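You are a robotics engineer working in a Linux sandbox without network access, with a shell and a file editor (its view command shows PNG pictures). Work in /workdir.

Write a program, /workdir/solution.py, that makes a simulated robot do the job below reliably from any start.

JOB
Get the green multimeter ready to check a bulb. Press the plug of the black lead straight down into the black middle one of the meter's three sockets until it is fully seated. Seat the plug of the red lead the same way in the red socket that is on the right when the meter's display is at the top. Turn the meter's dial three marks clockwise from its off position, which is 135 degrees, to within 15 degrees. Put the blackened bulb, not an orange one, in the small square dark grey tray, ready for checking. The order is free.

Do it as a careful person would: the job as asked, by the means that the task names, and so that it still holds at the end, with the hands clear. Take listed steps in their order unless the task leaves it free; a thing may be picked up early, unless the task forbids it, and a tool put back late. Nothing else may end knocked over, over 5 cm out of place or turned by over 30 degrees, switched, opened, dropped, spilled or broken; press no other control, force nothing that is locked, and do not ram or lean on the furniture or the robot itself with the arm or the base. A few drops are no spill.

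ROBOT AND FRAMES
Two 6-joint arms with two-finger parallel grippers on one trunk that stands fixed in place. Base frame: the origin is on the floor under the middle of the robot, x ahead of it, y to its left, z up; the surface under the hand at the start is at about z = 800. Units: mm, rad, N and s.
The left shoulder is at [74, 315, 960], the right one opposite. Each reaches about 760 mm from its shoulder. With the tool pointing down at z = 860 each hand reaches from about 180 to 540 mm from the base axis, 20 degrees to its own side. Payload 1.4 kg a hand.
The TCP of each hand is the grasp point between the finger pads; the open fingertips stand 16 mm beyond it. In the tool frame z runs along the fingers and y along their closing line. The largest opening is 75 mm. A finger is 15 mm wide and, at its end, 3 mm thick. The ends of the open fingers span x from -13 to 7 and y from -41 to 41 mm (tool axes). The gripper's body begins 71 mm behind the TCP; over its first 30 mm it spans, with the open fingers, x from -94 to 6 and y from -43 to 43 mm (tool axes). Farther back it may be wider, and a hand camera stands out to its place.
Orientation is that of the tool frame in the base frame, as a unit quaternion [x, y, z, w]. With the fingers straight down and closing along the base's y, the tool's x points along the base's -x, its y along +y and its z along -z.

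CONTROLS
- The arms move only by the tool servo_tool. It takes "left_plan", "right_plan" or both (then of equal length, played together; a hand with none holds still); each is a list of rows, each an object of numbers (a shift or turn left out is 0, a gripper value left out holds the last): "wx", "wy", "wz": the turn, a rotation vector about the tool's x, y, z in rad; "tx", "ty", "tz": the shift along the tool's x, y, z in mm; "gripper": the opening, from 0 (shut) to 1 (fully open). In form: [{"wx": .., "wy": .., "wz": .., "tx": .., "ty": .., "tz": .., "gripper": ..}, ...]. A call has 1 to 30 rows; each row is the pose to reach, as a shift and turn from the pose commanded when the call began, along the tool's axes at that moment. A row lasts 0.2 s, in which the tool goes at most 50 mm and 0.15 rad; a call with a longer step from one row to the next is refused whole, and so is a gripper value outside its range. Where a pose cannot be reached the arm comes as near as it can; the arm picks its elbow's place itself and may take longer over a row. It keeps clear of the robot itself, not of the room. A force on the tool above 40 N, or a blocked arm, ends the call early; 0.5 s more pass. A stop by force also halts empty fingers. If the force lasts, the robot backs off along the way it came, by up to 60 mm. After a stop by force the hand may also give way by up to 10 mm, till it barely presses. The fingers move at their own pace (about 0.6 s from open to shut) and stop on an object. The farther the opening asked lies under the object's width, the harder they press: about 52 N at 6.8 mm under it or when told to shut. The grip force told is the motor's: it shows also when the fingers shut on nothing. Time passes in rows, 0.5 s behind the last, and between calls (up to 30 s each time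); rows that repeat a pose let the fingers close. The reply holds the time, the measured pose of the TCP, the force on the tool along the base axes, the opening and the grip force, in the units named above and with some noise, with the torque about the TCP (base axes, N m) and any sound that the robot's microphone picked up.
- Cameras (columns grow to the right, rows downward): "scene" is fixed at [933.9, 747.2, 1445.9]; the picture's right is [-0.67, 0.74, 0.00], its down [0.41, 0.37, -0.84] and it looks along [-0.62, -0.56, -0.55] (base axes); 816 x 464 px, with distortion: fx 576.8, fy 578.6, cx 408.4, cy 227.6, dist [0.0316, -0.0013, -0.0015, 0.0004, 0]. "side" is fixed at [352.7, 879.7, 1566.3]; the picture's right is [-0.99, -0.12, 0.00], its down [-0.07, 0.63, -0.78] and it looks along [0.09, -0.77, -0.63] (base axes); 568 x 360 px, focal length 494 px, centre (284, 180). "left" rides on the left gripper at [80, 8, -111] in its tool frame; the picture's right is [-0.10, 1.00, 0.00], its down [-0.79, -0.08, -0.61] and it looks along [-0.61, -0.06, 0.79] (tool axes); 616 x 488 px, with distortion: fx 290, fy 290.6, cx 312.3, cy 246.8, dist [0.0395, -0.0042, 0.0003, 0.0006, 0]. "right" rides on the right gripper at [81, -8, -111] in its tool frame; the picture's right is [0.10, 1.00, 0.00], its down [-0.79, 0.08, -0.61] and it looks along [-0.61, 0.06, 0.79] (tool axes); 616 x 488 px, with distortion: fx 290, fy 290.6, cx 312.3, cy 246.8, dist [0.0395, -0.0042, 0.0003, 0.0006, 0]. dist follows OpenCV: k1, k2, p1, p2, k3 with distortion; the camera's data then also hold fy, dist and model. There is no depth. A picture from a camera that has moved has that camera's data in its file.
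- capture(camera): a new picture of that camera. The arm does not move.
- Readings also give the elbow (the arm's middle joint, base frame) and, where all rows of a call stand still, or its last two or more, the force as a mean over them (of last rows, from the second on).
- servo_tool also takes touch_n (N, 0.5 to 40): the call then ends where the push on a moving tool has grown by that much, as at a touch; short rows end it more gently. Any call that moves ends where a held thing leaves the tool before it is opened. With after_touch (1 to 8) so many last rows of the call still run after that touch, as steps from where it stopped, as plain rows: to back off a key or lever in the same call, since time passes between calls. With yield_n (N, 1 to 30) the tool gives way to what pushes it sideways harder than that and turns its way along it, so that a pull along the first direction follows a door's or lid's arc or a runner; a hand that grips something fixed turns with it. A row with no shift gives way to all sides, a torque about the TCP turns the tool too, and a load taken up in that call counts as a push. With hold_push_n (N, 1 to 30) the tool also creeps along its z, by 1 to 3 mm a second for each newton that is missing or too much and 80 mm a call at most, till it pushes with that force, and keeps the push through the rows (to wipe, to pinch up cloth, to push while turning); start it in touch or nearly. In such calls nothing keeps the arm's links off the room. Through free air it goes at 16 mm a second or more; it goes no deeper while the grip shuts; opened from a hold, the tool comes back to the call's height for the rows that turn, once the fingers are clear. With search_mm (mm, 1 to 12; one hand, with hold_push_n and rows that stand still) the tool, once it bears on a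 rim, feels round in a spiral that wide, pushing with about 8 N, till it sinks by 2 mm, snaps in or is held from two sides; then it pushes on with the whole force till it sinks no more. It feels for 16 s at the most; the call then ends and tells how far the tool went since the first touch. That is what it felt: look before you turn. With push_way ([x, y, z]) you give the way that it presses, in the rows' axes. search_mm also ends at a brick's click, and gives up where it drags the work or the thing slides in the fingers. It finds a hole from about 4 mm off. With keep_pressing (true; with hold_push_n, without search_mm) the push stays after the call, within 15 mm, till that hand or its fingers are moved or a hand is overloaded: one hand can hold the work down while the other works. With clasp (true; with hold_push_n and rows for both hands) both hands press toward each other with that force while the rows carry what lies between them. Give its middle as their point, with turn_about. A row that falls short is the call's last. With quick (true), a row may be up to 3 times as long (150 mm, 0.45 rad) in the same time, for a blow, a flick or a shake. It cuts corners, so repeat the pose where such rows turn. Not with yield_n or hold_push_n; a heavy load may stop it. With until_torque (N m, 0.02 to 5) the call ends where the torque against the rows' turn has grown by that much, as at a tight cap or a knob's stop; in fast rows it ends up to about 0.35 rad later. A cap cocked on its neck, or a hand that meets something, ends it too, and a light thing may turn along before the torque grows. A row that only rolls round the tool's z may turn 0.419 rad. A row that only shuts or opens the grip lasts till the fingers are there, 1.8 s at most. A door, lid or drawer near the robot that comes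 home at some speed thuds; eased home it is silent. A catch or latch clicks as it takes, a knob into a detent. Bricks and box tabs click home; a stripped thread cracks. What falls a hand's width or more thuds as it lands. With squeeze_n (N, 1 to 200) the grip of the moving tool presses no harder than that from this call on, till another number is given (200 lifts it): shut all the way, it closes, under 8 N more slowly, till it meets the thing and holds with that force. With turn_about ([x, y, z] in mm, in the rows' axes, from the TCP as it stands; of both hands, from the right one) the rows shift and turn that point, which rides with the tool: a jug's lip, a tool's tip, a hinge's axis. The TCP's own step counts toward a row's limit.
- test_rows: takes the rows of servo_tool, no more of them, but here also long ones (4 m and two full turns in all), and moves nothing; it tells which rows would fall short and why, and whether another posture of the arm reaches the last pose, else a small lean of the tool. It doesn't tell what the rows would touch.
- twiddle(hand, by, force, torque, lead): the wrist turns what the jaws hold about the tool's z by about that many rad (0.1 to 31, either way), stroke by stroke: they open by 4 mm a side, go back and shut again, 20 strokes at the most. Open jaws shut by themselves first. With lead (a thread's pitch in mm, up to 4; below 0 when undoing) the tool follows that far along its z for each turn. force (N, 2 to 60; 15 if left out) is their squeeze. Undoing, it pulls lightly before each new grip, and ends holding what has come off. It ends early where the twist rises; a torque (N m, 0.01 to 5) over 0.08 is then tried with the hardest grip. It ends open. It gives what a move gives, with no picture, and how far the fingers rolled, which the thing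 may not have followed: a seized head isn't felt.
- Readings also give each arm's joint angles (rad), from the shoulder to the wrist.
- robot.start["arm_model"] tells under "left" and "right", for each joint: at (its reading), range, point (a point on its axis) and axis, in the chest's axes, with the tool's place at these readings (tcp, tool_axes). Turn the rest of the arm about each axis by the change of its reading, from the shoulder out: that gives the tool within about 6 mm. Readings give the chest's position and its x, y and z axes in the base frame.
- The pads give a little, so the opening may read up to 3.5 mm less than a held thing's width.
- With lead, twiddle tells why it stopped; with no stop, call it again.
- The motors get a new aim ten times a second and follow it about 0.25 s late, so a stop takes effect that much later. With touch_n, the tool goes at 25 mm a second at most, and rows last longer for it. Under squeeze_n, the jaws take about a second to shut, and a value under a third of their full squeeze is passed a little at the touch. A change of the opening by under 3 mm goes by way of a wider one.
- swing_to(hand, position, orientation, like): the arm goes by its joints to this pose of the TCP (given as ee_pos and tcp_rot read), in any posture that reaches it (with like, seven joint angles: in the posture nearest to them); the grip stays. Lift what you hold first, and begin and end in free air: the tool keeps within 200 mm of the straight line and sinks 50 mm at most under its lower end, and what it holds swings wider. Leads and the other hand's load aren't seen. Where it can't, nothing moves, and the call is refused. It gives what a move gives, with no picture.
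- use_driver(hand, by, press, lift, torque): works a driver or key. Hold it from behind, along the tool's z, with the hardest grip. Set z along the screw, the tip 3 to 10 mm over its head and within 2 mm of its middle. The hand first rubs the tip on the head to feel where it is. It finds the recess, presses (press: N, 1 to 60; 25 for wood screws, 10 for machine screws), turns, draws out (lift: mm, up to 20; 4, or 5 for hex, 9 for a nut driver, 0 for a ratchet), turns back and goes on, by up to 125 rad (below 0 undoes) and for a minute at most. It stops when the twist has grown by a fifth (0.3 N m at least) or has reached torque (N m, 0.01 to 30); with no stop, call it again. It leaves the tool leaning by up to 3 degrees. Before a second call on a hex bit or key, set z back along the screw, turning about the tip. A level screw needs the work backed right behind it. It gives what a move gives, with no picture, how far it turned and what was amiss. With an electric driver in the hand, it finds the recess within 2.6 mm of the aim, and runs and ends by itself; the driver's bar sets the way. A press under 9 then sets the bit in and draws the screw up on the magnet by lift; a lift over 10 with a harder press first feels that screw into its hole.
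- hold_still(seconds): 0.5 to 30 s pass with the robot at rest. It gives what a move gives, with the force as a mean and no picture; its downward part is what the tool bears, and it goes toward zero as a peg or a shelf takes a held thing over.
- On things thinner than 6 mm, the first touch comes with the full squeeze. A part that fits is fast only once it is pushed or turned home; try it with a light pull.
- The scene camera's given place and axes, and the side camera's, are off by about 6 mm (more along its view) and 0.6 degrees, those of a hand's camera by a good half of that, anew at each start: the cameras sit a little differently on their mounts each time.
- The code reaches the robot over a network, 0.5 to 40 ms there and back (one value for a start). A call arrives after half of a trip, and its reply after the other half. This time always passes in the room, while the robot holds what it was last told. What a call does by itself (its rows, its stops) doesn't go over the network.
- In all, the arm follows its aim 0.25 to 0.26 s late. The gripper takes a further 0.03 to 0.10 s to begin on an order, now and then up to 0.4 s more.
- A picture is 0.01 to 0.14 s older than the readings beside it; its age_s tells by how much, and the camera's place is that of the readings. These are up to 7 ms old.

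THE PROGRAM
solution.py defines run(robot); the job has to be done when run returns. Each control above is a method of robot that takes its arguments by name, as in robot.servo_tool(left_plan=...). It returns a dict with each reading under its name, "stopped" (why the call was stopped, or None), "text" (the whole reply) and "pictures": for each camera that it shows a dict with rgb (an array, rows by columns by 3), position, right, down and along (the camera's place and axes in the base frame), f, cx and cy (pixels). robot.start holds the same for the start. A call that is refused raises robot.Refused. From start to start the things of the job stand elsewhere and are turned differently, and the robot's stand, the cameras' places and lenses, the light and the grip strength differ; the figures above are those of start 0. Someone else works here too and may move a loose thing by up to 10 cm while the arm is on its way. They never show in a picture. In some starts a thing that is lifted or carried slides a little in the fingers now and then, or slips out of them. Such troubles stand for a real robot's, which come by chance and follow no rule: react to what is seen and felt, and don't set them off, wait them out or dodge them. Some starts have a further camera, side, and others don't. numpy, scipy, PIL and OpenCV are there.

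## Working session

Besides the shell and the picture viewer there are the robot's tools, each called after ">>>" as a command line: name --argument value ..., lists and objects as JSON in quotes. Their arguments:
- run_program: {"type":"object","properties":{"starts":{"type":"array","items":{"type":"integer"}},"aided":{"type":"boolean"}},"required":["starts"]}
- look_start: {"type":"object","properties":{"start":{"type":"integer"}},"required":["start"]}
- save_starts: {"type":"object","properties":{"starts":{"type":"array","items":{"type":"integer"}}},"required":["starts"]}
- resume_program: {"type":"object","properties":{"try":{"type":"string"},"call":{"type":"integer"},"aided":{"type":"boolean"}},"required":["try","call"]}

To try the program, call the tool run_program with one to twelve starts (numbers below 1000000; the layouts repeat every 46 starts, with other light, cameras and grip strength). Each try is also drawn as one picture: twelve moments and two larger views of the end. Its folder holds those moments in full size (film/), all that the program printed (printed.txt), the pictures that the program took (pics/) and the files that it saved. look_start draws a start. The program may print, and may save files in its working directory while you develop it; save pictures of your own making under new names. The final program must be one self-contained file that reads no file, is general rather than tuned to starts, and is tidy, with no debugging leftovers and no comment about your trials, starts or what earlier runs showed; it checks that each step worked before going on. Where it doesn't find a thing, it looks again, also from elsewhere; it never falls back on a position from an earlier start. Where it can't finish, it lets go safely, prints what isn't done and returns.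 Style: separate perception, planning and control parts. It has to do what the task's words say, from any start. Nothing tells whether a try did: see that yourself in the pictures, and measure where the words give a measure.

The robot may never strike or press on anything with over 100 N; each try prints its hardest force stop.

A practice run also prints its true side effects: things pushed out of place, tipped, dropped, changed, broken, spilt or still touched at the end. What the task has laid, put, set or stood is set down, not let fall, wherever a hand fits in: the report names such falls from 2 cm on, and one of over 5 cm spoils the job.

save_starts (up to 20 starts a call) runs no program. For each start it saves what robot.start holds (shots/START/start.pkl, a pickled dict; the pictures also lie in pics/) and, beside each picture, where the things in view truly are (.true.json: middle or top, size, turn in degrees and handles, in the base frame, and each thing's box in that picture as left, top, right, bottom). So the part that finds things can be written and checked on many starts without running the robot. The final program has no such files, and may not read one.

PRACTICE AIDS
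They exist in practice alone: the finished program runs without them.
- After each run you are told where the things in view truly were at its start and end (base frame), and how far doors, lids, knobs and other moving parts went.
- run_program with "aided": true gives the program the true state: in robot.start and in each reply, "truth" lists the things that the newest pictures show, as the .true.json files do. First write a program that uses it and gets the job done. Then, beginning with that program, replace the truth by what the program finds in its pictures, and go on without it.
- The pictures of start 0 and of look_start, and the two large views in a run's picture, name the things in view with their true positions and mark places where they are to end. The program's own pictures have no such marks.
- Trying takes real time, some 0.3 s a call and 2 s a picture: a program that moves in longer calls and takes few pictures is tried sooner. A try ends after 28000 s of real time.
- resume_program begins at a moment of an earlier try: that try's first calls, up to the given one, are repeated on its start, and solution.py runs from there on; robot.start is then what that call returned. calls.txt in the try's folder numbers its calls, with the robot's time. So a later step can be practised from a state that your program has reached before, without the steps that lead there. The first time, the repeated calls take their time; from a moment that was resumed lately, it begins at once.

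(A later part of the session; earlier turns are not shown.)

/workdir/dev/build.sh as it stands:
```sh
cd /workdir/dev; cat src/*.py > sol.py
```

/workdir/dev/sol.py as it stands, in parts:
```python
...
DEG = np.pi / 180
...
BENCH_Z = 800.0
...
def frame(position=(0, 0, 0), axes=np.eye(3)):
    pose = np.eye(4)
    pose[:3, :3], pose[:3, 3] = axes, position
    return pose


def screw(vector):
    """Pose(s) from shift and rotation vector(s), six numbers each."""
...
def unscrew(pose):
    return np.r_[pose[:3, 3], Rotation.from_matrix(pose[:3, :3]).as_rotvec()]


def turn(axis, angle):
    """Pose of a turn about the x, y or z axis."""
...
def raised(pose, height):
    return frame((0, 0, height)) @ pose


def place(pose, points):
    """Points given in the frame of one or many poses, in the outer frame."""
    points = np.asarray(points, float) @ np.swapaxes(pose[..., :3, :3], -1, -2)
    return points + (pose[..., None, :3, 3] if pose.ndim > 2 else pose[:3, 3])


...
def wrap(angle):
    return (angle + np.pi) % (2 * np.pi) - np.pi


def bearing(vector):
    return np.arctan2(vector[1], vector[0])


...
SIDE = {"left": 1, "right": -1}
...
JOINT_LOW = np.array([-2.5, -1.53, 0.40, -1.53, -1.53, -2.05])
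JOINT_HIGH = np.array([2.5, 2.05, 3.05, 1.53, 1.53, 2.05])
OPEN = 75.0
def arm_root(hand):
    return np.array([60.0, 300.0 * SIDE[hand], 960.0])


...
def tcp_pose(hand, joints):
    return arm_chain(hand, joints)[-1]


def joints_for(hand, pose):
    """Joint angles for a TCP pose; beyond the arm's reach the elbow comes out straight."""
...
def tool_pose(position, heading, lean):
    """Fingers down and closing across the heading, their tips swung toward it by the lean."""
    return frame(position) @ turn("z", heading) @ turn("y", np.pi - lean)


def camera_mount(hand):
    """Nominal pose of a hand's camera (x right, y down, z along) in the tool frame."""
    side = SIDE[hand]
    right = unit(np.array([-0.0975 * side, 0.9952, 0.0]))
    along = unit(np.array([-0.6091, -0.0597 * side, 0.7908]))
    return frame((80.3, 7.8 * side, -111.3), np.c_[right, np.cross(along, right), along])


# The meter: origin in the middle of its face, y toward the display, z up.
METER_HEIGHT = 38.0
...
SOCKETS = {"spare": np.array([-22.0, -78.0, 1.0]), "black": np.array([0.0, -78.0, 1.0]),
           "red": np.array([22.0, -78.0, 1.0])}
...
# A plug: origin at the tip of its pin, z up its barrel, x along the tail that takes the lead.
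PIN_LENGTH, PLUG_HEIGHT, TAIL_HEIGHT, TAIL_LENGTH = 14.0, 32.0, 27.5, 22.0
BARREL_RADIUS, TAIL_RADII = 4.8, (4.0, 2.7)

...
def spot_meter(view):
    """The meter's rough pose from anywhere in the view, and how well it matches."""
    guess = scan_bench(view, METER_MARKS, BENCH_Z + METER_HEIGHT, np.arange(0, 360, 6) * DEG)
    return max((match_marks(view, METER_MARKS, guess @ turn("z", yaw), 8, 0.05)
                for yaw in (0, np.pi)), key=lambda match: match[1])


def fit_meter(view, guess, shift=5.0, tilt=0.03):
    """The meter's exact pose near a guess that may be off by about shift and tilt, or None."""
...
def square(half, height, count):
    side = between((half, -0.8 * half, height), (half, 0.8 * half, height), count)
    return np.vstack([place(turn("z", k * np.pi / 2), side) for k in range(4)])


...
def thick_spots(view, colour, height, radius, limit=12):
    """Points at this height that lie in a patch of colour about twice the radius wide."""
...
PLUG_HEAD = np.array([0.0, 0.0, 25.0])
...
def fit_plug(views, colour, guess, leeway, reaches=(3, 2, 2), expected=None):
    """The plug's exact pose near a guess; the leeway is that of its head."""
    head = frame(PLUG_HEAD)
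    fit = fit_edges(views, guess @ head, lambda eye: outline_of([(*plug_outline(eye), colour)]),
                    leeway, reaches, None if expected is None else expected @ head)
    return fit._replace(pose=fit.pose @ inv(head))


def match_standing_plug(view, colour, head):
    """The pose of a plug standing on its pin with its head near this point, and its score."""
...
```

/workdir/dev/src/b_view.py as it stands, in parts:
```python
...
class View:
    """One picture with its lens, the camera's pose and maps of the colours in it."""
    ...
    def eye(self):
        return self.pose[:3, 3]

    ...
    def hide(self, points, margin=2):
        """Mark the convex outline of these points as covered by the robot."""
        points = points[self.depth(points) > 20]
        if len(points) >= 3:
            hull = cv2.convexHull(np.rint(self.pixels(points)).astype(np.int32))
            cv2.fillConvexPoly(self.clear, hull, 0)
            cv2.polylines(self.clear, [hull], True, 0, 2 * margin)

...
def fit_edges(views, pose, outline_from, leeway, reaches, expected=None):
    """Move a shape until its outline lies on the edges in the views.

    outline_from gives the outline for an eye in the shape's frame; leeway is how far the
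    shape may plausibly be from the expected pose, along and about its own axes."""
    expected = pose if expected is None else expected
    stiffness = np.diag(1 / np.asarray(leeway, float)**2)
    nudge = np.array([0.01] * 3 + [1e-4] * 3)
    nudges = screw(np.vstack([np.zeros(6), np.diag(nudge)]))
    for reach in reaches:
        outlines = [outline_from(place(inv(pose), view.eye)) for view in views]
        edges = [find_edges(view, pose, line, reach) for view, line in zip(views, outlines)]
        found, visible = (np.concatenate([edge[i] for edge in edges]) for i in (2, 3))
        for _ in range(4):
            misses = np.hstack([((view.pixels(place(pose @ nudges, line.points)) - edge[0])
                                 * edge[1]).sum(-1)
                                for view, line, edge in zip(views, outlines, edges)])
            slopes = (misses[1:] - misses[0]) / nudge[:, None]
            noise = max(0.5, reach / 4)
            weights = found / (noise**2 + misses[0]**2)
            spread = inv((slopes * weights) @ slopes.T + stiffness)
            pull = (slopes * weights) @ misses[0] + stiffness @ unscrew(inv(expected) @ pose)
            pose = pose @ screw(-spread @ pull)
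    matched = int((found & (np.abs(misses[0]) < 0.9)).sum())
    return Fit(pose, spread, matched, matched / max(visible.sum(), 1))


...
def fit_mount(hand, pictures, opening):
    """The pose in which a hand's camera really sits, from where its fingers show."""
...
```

View /workdir/dev/a.png

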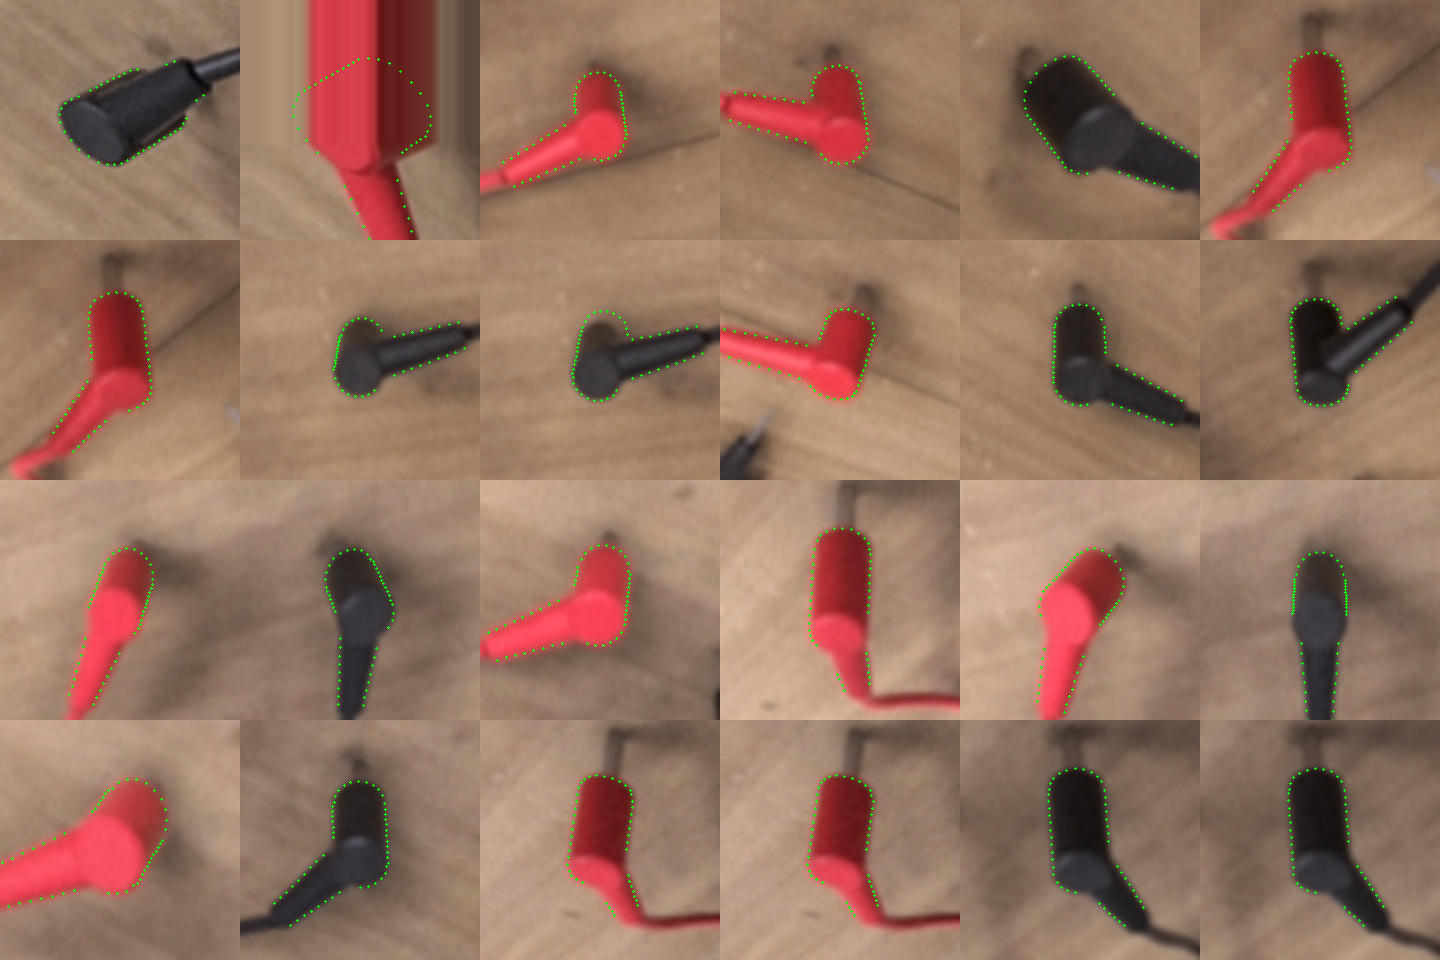

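```bash
cd /workdir/dev; python3 - <<'E'
s=open('src/a_geometry.py').read()
s=s.replace("= 14.0, 32.0, 27.5, 22.0","= 15.0, 32.0, 27.9, 22.0").replace("(4.0, 2.7)","(4.0, 2.45)")
s=s.replace('''# The meter: origin''','''def box_corners(low, high):
    return np.array(list(product(*zip(low, high))), float)


FINGER = np.array([[7, 0, 15], [7, 2.5, 16], [-5, 0, 16], [-5, 3, 16], [-18, 0, 1], [-18, 5, 1],
                   [7, 0, -13], [7, 7.5, -13], [-27, 0, -13], [-27, 7.5, -13]], float)
FINGER_ROOT = np.vstack([FINGER[6:], box_corners((-68, 0, -66), (7, 29, -62))])


def hand_parts(hand, opening):
    """Corners of the convex parts of a hand, in the tool frame: the two fingers come first."""
    parts = [(part + [0, opening / 2, 0]) * [1, side, 1]
             for part in (FINGER, FINGER_ROOT) for side in (-1, 1)]
    return parts + [box_corners((-94, -45, -101), (7, 45, -60)),
                    box_corners((-80, -36, -200), (-8, 36, -101)),
                    place(camera_mount(hand), box_corners((-14, -14, -16), (14, 14, 2)))]


# The meter: origin''')
open('src/a_geometry.py','w').write(s)
s=open('src/b_view.py').read()
s=s.replace("stiffness = np.diag(1 / np.asarray(leeway, float)**2)","stiffness = inv(leeway if np.ndim(leeway) == 2 else np.diag(np.square(leeway)))")
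s=s.replace("along and about its own axes.","along and about its own axes (or that\n    covariance).")
open('src/b_view.py','w').write(s)
E
cat > src/d_calibration.py <<'E'


# --- Where the hands really are ----------------------------------------------------------

class Calibration:
    """Kalman filter over each arm's errors and the meter's place, fed by sightings of the meter.

    An arm's errors are six joint offsets and a shift; they wander a little as it moves."""

    ARM = {"left": slice(0, 9), "right": slice(9, 18)}
    METER = slice(18, 21)
    ARM_DOUBT = np.array([0.015, 0.015, 0.02, 0.04, 0.04, 0.06, 1.0, 1.0, 1.0])
    ARM_WANDER = np.array([0.001, 0.0015, 0.002, 0.005, 0.005, 0.005, 0.4, 0.4, 0.4])

    def __init__(self):
        self.state = np.zeros(21)
        self.spread = np.diag(np.r_[self.ARM_DOUBT, self.ARM_DOUBT, 0, 0, 0]**2)
        self.sightings = {hand: 0 for hand in SIDE}

    def tool(self, hand, joints, state=None):
        """The true pose of the TCP at these joint readings."""
        errors = (self.state if state is None else state)[self.ARM[hand]]
        return frame(errors[6:]) @ tcp_pose(hand, joints + errors[:6])

    def joints(self, hand, pose):
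        """The joint readings at which the TCP truly has this pose."""
        errors = self.state[self.ARM[hand]]
        return joints_for(hand, frame(-errors[6:]) @ pose) - errors[:6]

    def meter(self, state=None):
        x, y, yaw = (self.state if state is None else state)[self.METER]
        return frame((x, y, BENCH_Z + METER_HEIGHT)) @ turn("z", yaw)

    def doubt_meter(self, shift, pose=None):
        """The meter may have moved by about this much; pose is where it now seems to be."""
        self.spread[self.METER, self.METER] += np.diag(np.square([shift, shift, shift / 150]))
        if pose is not None:
            self.state[self.METER] = *pose[:2, 3], bearing(pose[:, 0])

    def observe(self, hand, joints, meter_in_tool, noise):
        def miss(state):
            return unscrew(inv(self.meter(state)) @ self.tool(hand, joints, state) @ meter_in_tool)

        self.spread[self.ARM[hand], self.ARM[hand]] += np.diag(self.ARM_WANDER**2)
        noise = noise + np.diag(np.square([0.1] * 3 + [0.001] * 3))
        state = self.state
        for _ in range(3):
            slopes = np.array([miss(state + step) - miss(state)
                               for step in np.eye(21) * 1e-5]).T / 1e-5
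            surprise = slopes @ (state - self.state) - miss(state)
            if surprise @ inv(slopes @ self.spread @ slopes.T + noise) @ surprise > 60:
                self.doubt_meter(15)
            gain = self.spread @ slopes.T @ inv(slopes @ self.spread @ slopes.T + noise)
            state = self.state + gain @ surprise
        self.state = state
        self.spread = self.spread - gain @ slopes @ self.spread
        self.spread = (self.spread + self.spread.T) / 2
        self.sightings[hand] += 1
E
cat > src/f_control.py <<'E'


# ======================================================================================
# Control
# ======================================================================================

class Setback(Exception):
    """A step did not work out."""


class Arm:
    """One arm, moved in true poses."""

    ROW_KEYS = ("tx", "ty", "tz", "wx", "wy", "wz")
    # How far each joint's aim can move before friction lets the joint follow.
    STICTION = np.array([0.0035, 0.017, -0.015, 0.010, 0.007, 0.007])

    def __init__(self, robot, hand, calibration, readings):
        self.robot, self.hand, self.calibration, self.readings = robot, hand, calibration, readings
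        self.mount = camera_mount(hand)
        self.aim = self.joints

    @property
    def joints(self):
        axes = Rotation.from_quat(self.readings[self.hand + "_tcp_rot"]).as_matrix()
        return joints_for(self.hand, frame(self.readings[self.hand + "_ee_pos"], axes))

    @property
    def pose(self):
        return self.calibration.tool(self.hand, self.joints)

    @property
    def opening(self):
        return self.readings[self.hand + "_gripper_width"]

    def reaches(self, pose, margin=0.04):
        joints = self.calibration.joints(self.hand, pose)
        return bool(((joints > JOINT_LOW + margin) & (joints < JOINT_HIGH - margin)).all())

    def play(self, path, openings=None, **options):
        """Run through these joint aims; gives whether the arm went through with them."""
        openings = [None] * len(path) if openings is None else np.broadcast_to(openings, len(path))
        for first in range(0, len(path), 30):
            origin, rows = inv(tcp_pose(self.hand, self.aim)), []
            for joints, opening in zip(path[first:first + 30], openings[first:]):
                self.aim = np.clip(joints, JOINT_LOW - 0.04, JOINT_HIGH)
                step = unscrew(origin @ tcp_pose(self.hand, self.aim))
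                rows.append(dict(zip(self.ROW_KEYS, step.tolist())))
                if opening is not None:
                    rows[-1]["gripper"] = float(opening / OPEN)
            reply = self.robot.servo_tool(**{self.hand + "_plan": rows}, **options)
            self.readings.update(reply)
            cut_short = reply["stopped"] or "out of reach" in reply["text"]
            if cut_short or "hold_push_n" in options:
                self.aim = self.joints
            if cut_short:
                return False
        return True

    def route(self, goal, stride, straight):
        """Joint aims from the present aim to a pose, at most stride apart."""
        first, last = self.aim, self.calibration.joints(self.hand, goal)
        start = self.calibration.tool(self.hand, first)

        def waypoint(share):
            pose = start @ screw(share * unscrew(inv(start) @ goal))
            if straight:
                return self.calibration.joints(self.hand, pose)
            joints = first + share * (last - first)
            swung = self.calibration.tool(self.hand, joints)
            level = self.calibration.joints(self.hand, raised(swung, pose[2, 3] - swung[2, 3]))
            return np.clip(level, JOINT_LOW, JOINT_HIGH)

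        for count in range(1, 200):
            path = [waypoint(share) for share in np.arange(1, count + 1) / count]
            poses = [tcp_pose(self.hand, joints) for joints in [first] + path]
            steps = np.array([unscrew(inv(a) @ b) for a, b in zip(poses, poses[1:])])
            if (norm(steps.reshape(-1, 2, 3), axis=2) < [stride, min(0.14, stride / 120)]).all():
                break
        return path

    def move(self, goal, stride=35.0, straight=False, opening=None, **options):
        return self.play(self.route(goal, stride, straight), opening, **options)

    def shiver(self, joints, strength=1.6, count=10):
        """Aims that swing ever less about these joints, so that friction leaves no offset."""
        return [joints + self.STICTION * strength * (-1)**i * (1 - i / count)
                for i in range(count + 1)]

    def settle(self, goal, tolerance=0.8, tries=4, strength=1.6):
        """Come to rest on a nearby pose in free air; gives the distance that remains."""
        for _ in range(tries):
            path = self.route(goal, 12, True)
            self.play(path + self.shiver(path[-1], strength))
            self.aim = self.aim + 0.8 * (self.joints - self.aim)
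            miss = norm(self.pose[:3, 3] - goal[:3, 3])
            if miss < tolerance:
                break
        return miss

    def grip(self, squeeze):
        """Shut the fingers on what is between them; gives the opening that is left."""
        self.play([self.aim] * 7, 0, squeeze_n=squeeze)
        return self.opening

    def open(self, opening=OPEN):
        self.play([self.aim] * 3, opening)

    def picture(self):
        return self.robot.capture(camera=self.hand)["pictures"][self.hand]
E
cat > rec.py <<'E'


import pickle, sys, time, traceback
class Rec:
    def __init__(s,robot):
        s.r=robot; s.start=robot.start; s.Refused=robot.Refused; s.log=[]; s.job=None; s.out=open('out.txt','w')
    def __getattr__(s,n):
        f=getattr(s.r,n)
        def g(**k):
            out=f(**k); s.log.append((n,k,out))
            if n!='capture':
                extra=[l for l in out['text'].split('\n') if not l.startswith(('left_','right_','chest','clock','left joints','right joints'))]
                if extra: note('   reply',*extra)
            return out
        return g
    def save(s): pickle.dump([('start',{},s.start)]+s.log,open('log.pkl','wb')); s.out.close()
def note(*a):
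    np.set_printoptions(suppress=True,precision=1,linewidth=200)
    print(len(REC.log),*[round(float(x),2) if isinstance(x,(float,np.floating)) else x for x in a],file=REC.out)
def keep(**k): REC.log[-1][2].setdefault('dbg',{}).update(k)
def deg6(T): return unscrew(T)/[1,1,1,DEG,DEG,DEG]
_run=run
def run(robot):
    global REC
    REC=Rec(robot)
    try: _run(REC)
    except Exception: note(traceback.format_exc()); raise
    finally: REC.save()
E
cat > x4.py <<'E'
class X:
    def __init__(s,robot):
        s.robot=robot; s.cal=Calibration(); s.rd=dict(robot.start)
        s.arms={h:Arm(robot,h,s.cal,s.rd) for h in SIDE}
        for a in s.arms.values(): a.move(raised(a.pose,40)); s.park(a)
        P,sc=spot_meter(View(robot.capture(camera='scene')['pictures']['scene'])); s.cal.doubt_meter(12,P); note('meter',P[:3,3],sc)
        for h in('right','left'):
            a=s.arms[h]; s.goview(a,s.cal.meter()[:3,3],0,210); p=a.picture(); a.mount,sh=fit_mount(h,[p,robot.start['pictures'][h]],75); note('mount',sh); s.look(a,p)
            if h=='right': s.park(a)
    def park(s,a): a.move(tool_pose([290,380*SIDE[a.hand],960],0.3*SIDE[a.hand],0.2))
    def goview(s,a,target,dh,dist,lean=-5,zmin=900):
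        for ln in range(lean,65,3):
            T=tool_pose((0,0,0),bearing(target-arm_root(a.hand))+dh*DEG,ln*DEG); T[:3,3]=target-T[:3,:3]@(np.array([-.3,0,.95])*dist+[80,0,-111]); T[2,3]=max(T[2,3],zmin)
            if a.reaches(T,.08): return a.move(T)
    def look(s,a,p=None):
        v=View(p or a.picture(),a.pose@a.mount)
        for b in s.arms.values():
            for part in hand_parts(b.hand,b.opening): v.hide(place(b.pose,part),1)
        f=fit_meter(v,s.cal.meter(),*((5,.03) if s.cal.sightings[a.hand] else (14,.08)))
        if f:
            note('meter fit',a.hand,f.matched,f.share,deg6(inv(s.cal.meter())@f.pose))
            s.cal.observe(a.hand,a.joints,inv(a.pose)@f.pose,f.spread); v.pose=a.pose@a.mount
        keep(pose=v.pose,tool=a.pose,meter=s.cal.meter())
        return v
    def plug(s,v,col):
        best=[]
        for sp in thick_spots(v,col,825,5):
            P,sc=match_standing_plug(v,col,sp)
            if sc>.7: f=fit_plug([v],col,P,[4,4,1.5,.1,.1,.3]); best.append((sc+f.share,f))
        sc,f=max(best,key=lambda b:b[0]); note('plug',col,sc,deg6(f.pose)); return f
    def pick(s,a,col,lean):
        s.goview(a,np.array([530,260,820]),0,260); f=s.plug(s.look(a),col)
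        s.goview(a,f.pose[:3,3]+[0,0,20],0,190,zmin=885); f=s.plug(s.look(a),col)
        def grasp(P):
            rad=bearing(P[:3,3]-arm_root(a.hand)); hd=rad+wrap(2*(bearing(P[:,0])-rad))/2
            return tool_pose(place(P,[0,0,25])-7*np.sin(lean)*np.array([np.cos(hd),np.sin(hd),0])+[0,0,-5.5+6.8*np.sin(lean)+15*np.cos(lean)],hd,lean)
        a.move(raised(grasp(f.pose),50),opening=36); a.settle(raised(grasp(f.pose),25),2,1)
        v=s.look(a); P,sc=match_standing_plug(v,col,place(f.pose,PLUG_HEAD)); f=fit_plug([v],col,P,f.spread+np.diag([2,2,1,.03,.03,.03])**2,expected=f.pose); note('pre',sc,f.share,deg6(f.pose))
        note('settle',a.settle(grasp(f.pose)))
        v=s.look(a); f=fit_plug([v],col,f.pose,f.spread+np.diag([1,1,1,.02,.02,.02])**2,(5,3,2,2)); note('at',f.share,deg6(f.pose),'in tool',deg6(inv(a.pose)@f.pose)[:3])
        note('grip',a.grip(200)); s.look(a)
        return inv(a.pose)@f.pose
def run(robot):
    x=X(robot); a=x.arms['left']; b=x.arms['right']
    for col in('black','red'):
        H=x.pick(a,col,25*DEG); G=a.pose
        a.move(raised(G,60),12,True); v=x.look(a); f=fit_plug([v],col,a.pose@H,[2,2,2,.1,.1,.1],(6,4,3,2,2)); note('held',f.share,f.matched,deg6(inv(a.pose@H)@f.pose),a.opening); H=inv(a.pose)@f.pose
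        S=lambda:place(x.cal.meter(),SOCKETS[col]); rad=bearing(S()-arm_root('left'))
        yaw=rad+(0 if H[0,0]<0 else np.pi)
        goal=lambda h:frame(S()+[0,0,h])@turn('z',yaw)@inv(H)
        a.move(goal(25),20); a.settle(goal(10))
        hd=bearing(S()-arm_root('right')); T=tool_pose(S()-115*np.array([np.cos(hd),np.sin(hd),0])+[0,0,45],hd,25*DEG); note('reach',b.reaches(T)); b.move(T)
        for k in range(2):
            V=[x.look(a),x.look(b)]; f=fit_plug(V,col,a.pose@H,[2,2,2,.1,.1,.1],(4,3,2,2)); note('hover',f.share,f.matched,deg6(inv(a.pose@H)@f.pose),a.opening); keep(plug=f.pose); H=inv(a.pose)@f.pose
            note('settle',a.settle(goal(7 if k==0 else 4),.6))
        down=(-a.pose[2,:3]).tolist()
        a.play([a.aim]*10,hold_push_n=20,search_mm=4,push_way=down); note('pushed',deg6(inv(frame(S())@turn('z',yaw))@a.pose@H),x.rd['left_contact_force'])
        V=[x.look(a),x.look(b)]; f=fit_plug(V,col,a.pose@H,[2,2,2,.1,.1,.1],(4,3,2,2)); note('seated',f.share,f.matched,deg6(inv(frame(S())@turn('z',yaw))@f.pose)); keep(plug=f.pose)
        a.open(22); a.move(raised(a.pose,60),12,True); x.look(a); x.look(b); x.park(b); a.open()
E
sh build.sh; cat sol.py x4.py rec.py > ../solution.py
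```

```text
(no output)
```

>>> run_program --starts '[16]' --aided true

```text
start 16: the program crashed; ended at 5 s after 1 calls; force stops 0; side effects: none; picture: runs/007_start16/film.png
truly, at the start (base frame, mm): black lead plug middle [600.0, 315.0, 816.0], turned 104.0 degrees; green multimeter middle [465.0, 57.0, 819.0], turned -88.0 degrees; red lead plug middle [577.0, 196.0, 816.0], turned 67.0 degrees; green multimeter dial middle [448.0, 56.0, 843.0], turned to 0.0 degrees (shut 0.0, open 180.0); blackened bulb middle [530.0, -101.0, 811.0], turned -90.0 degrees; small tray middle [413.0, -239.0, 810.0], turned 28.0 degrees; blue ring lug middle [591.0, -376.0, 803.0], turned -85.0 degrees; relay middle [610.0, -250.0, 820.0], turned -40.0 degrees; green multimeter hold button middle [490.0, 83.0, 840.0], slid to -0.0 (shut 0.0, open 2.0); green ring lug middle [625.0, -364.0, 803.0], turned -89.0 degrees; black bench probe middle [628.0, 266.0, 805.0], turned 174.0 degrees; green multimeter light button middle [491.0, 66.0, 840.0], slid to -0.0 (shut 0.0, open 2.0); left bench drawer middle [455.0, 140.0, 684.0], slid to 0.0 (shut 0.0, open 320.0); green multimeter max button middle [491.0, 49.0, 840.0], slid to -0.0 (shut 0.0, open 2.0); yellow ring lug middle [659.0, -352.0, 803.0], turned -93.0 degrees; indicator bulb middle [657.0, 382.0, 811.0], turned -50.0 degrees
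truly, at the end (base frame, mm): black lead plug middle [600.0, 315.0, 816.0], turned 104.0 degrees; green multimeter middle [465.0, 57.0, 819.0], turned -88.0 degrees; red lead plug middle [577.0, 196.0, 816.0], turned 67.0 degrees; green multimeter dial middle [448.0, 56.0, 843.0], turned to 0.0 degrees (shut 0.0, open 180.0); blackened bulb middle [530.0, -101.0, 811.0], turned -90.0 degrees; small tray middle [413.0, -239.0, 810.0], turned 28.0 degrees; blue ring lug middle [591.0, -376.0, 803.0], turned -85.0 degrees; relay middle [610.0, -250.0, 820.0], turned -40.0 degrees; green multimeter hold button middle [490.0, 83.0, 840.0], slid to -0.0 (shut 0.0, open 2.0); green ring lug middle [625.0, -364.0, 803.0], turned -89.0 degrees; black bench probe middle [628.0, 266.0, 805.0], turned 174.0 degrees; green multimeter light button middle [491.0, 66.0, 840.0], slid to -0.0 (shut 0.0, open 2.0); left bench drawer middle [455.0, 140.0, 684.0], slid to 0.0 (shut 0.0, open 320.0); green multimeter max button middle [491.0, 49.0, 840.0], slid to -0.0 (shut 0.0, open 2.0); yellow ring lug middle [659.0, -352.0, 803.0], turned -93.0 degrees; indicator bulb middle [657.0, 382.0, 811.0], turned -50.0 degrees
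truly, parts that move: green multimeter dial turns from 0 (shut) to 180 (open) degrees: 0 at the start, 0 to 0 on the way, 0 at the end; green multimeter hold button slides from 0 (shut) to 2 (open) mm: -0 at the start, -0 to -0 on the way, -0 at the end; green multimeter light button slides from 0 (shut) to 2 (open) mm: -0 at the start, -0 to -0 on the way, -0 at the end; left bench drawer slides from 0 (shut) to 320 (open) mm: 0 at the start, 0 to 0 on the way, 0 at the end; green multimeter max button slides from 0 (shut) to 2 (open) mm: -0 at the start, -0 to -0 on the way, -0 at the end
Traceback (most recent call last):
  File "solution.py", line 879, in run
    try: _run(REC)
         ~~~~^^^^^
  File "solution.py", line 838, in run
    x=X(robot); a=x.arms['left']; b=x.arms['right']
  File "solution.py", line 799, in __init__
    for a in s.arms.values(): a.move(raised(a.pose,40)); s.park(a)
                              ~~~~~~^^^^^^^^^^^^^^^^^^^
  File "solution.py", line 767, in move
    return self.play(self.route(goal, stride, straight), opening, **options)
           ~~~~~~~~~^^^^^^^^^^^^^^^^^^^^^^^^^^^^^^^^^^^^^^^^^^^^^^^^^^^^^^^^
  File "solution.py", line 735, in play
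    reply = self.robot.servo_tool(**{self.hand + "_plan": rows}, **options)
  File "solution.py", line 863, in g
    out=f(**k); s.log.append((n,k,out))
Refused: row 1 steps farther than a row can; nothing moved
```

```bash
cd /workdir/dev; cat ../runs/007_start16/out.txt
```

```text
0 Traceback (most recent call last):
  File "solution.py", line 879, in run
    try: _run(REC)
         ~~~~^^^^^
  File "solution.py", line 838, in run
    x=X(robot); a=x.arms['left']; b=x.arms['right']
  File "solution.py", line 799, in __init__
    for a in s.arms.values(): a.move(raised(a.pose,40)); s.park(a)
                              ~~~~~~^^^^^^^^^^^^^^^^^^^
  File "solution.py", line 767, in move
    return self.play(self.route(goal, stride, straight), opening, **options)
           ~~~~~~~~~^^^^^^^^^^^^^^^^^^^^^^^^^^^^^^^^^^^^^^^^^^^^^^^^^^^^^^^^
  File "solution.py", line 735, in play
    reply = self.robot.servo_tool(**{self.hand + "_plan": rows}, **options)
  File "solution.py", line 863, in g
    out=f(**k); s.log.append((n,k,out))
           ~~~~~~~~~~~~^^
Refused: row 1 steps farther than a row can; nothing moved
```

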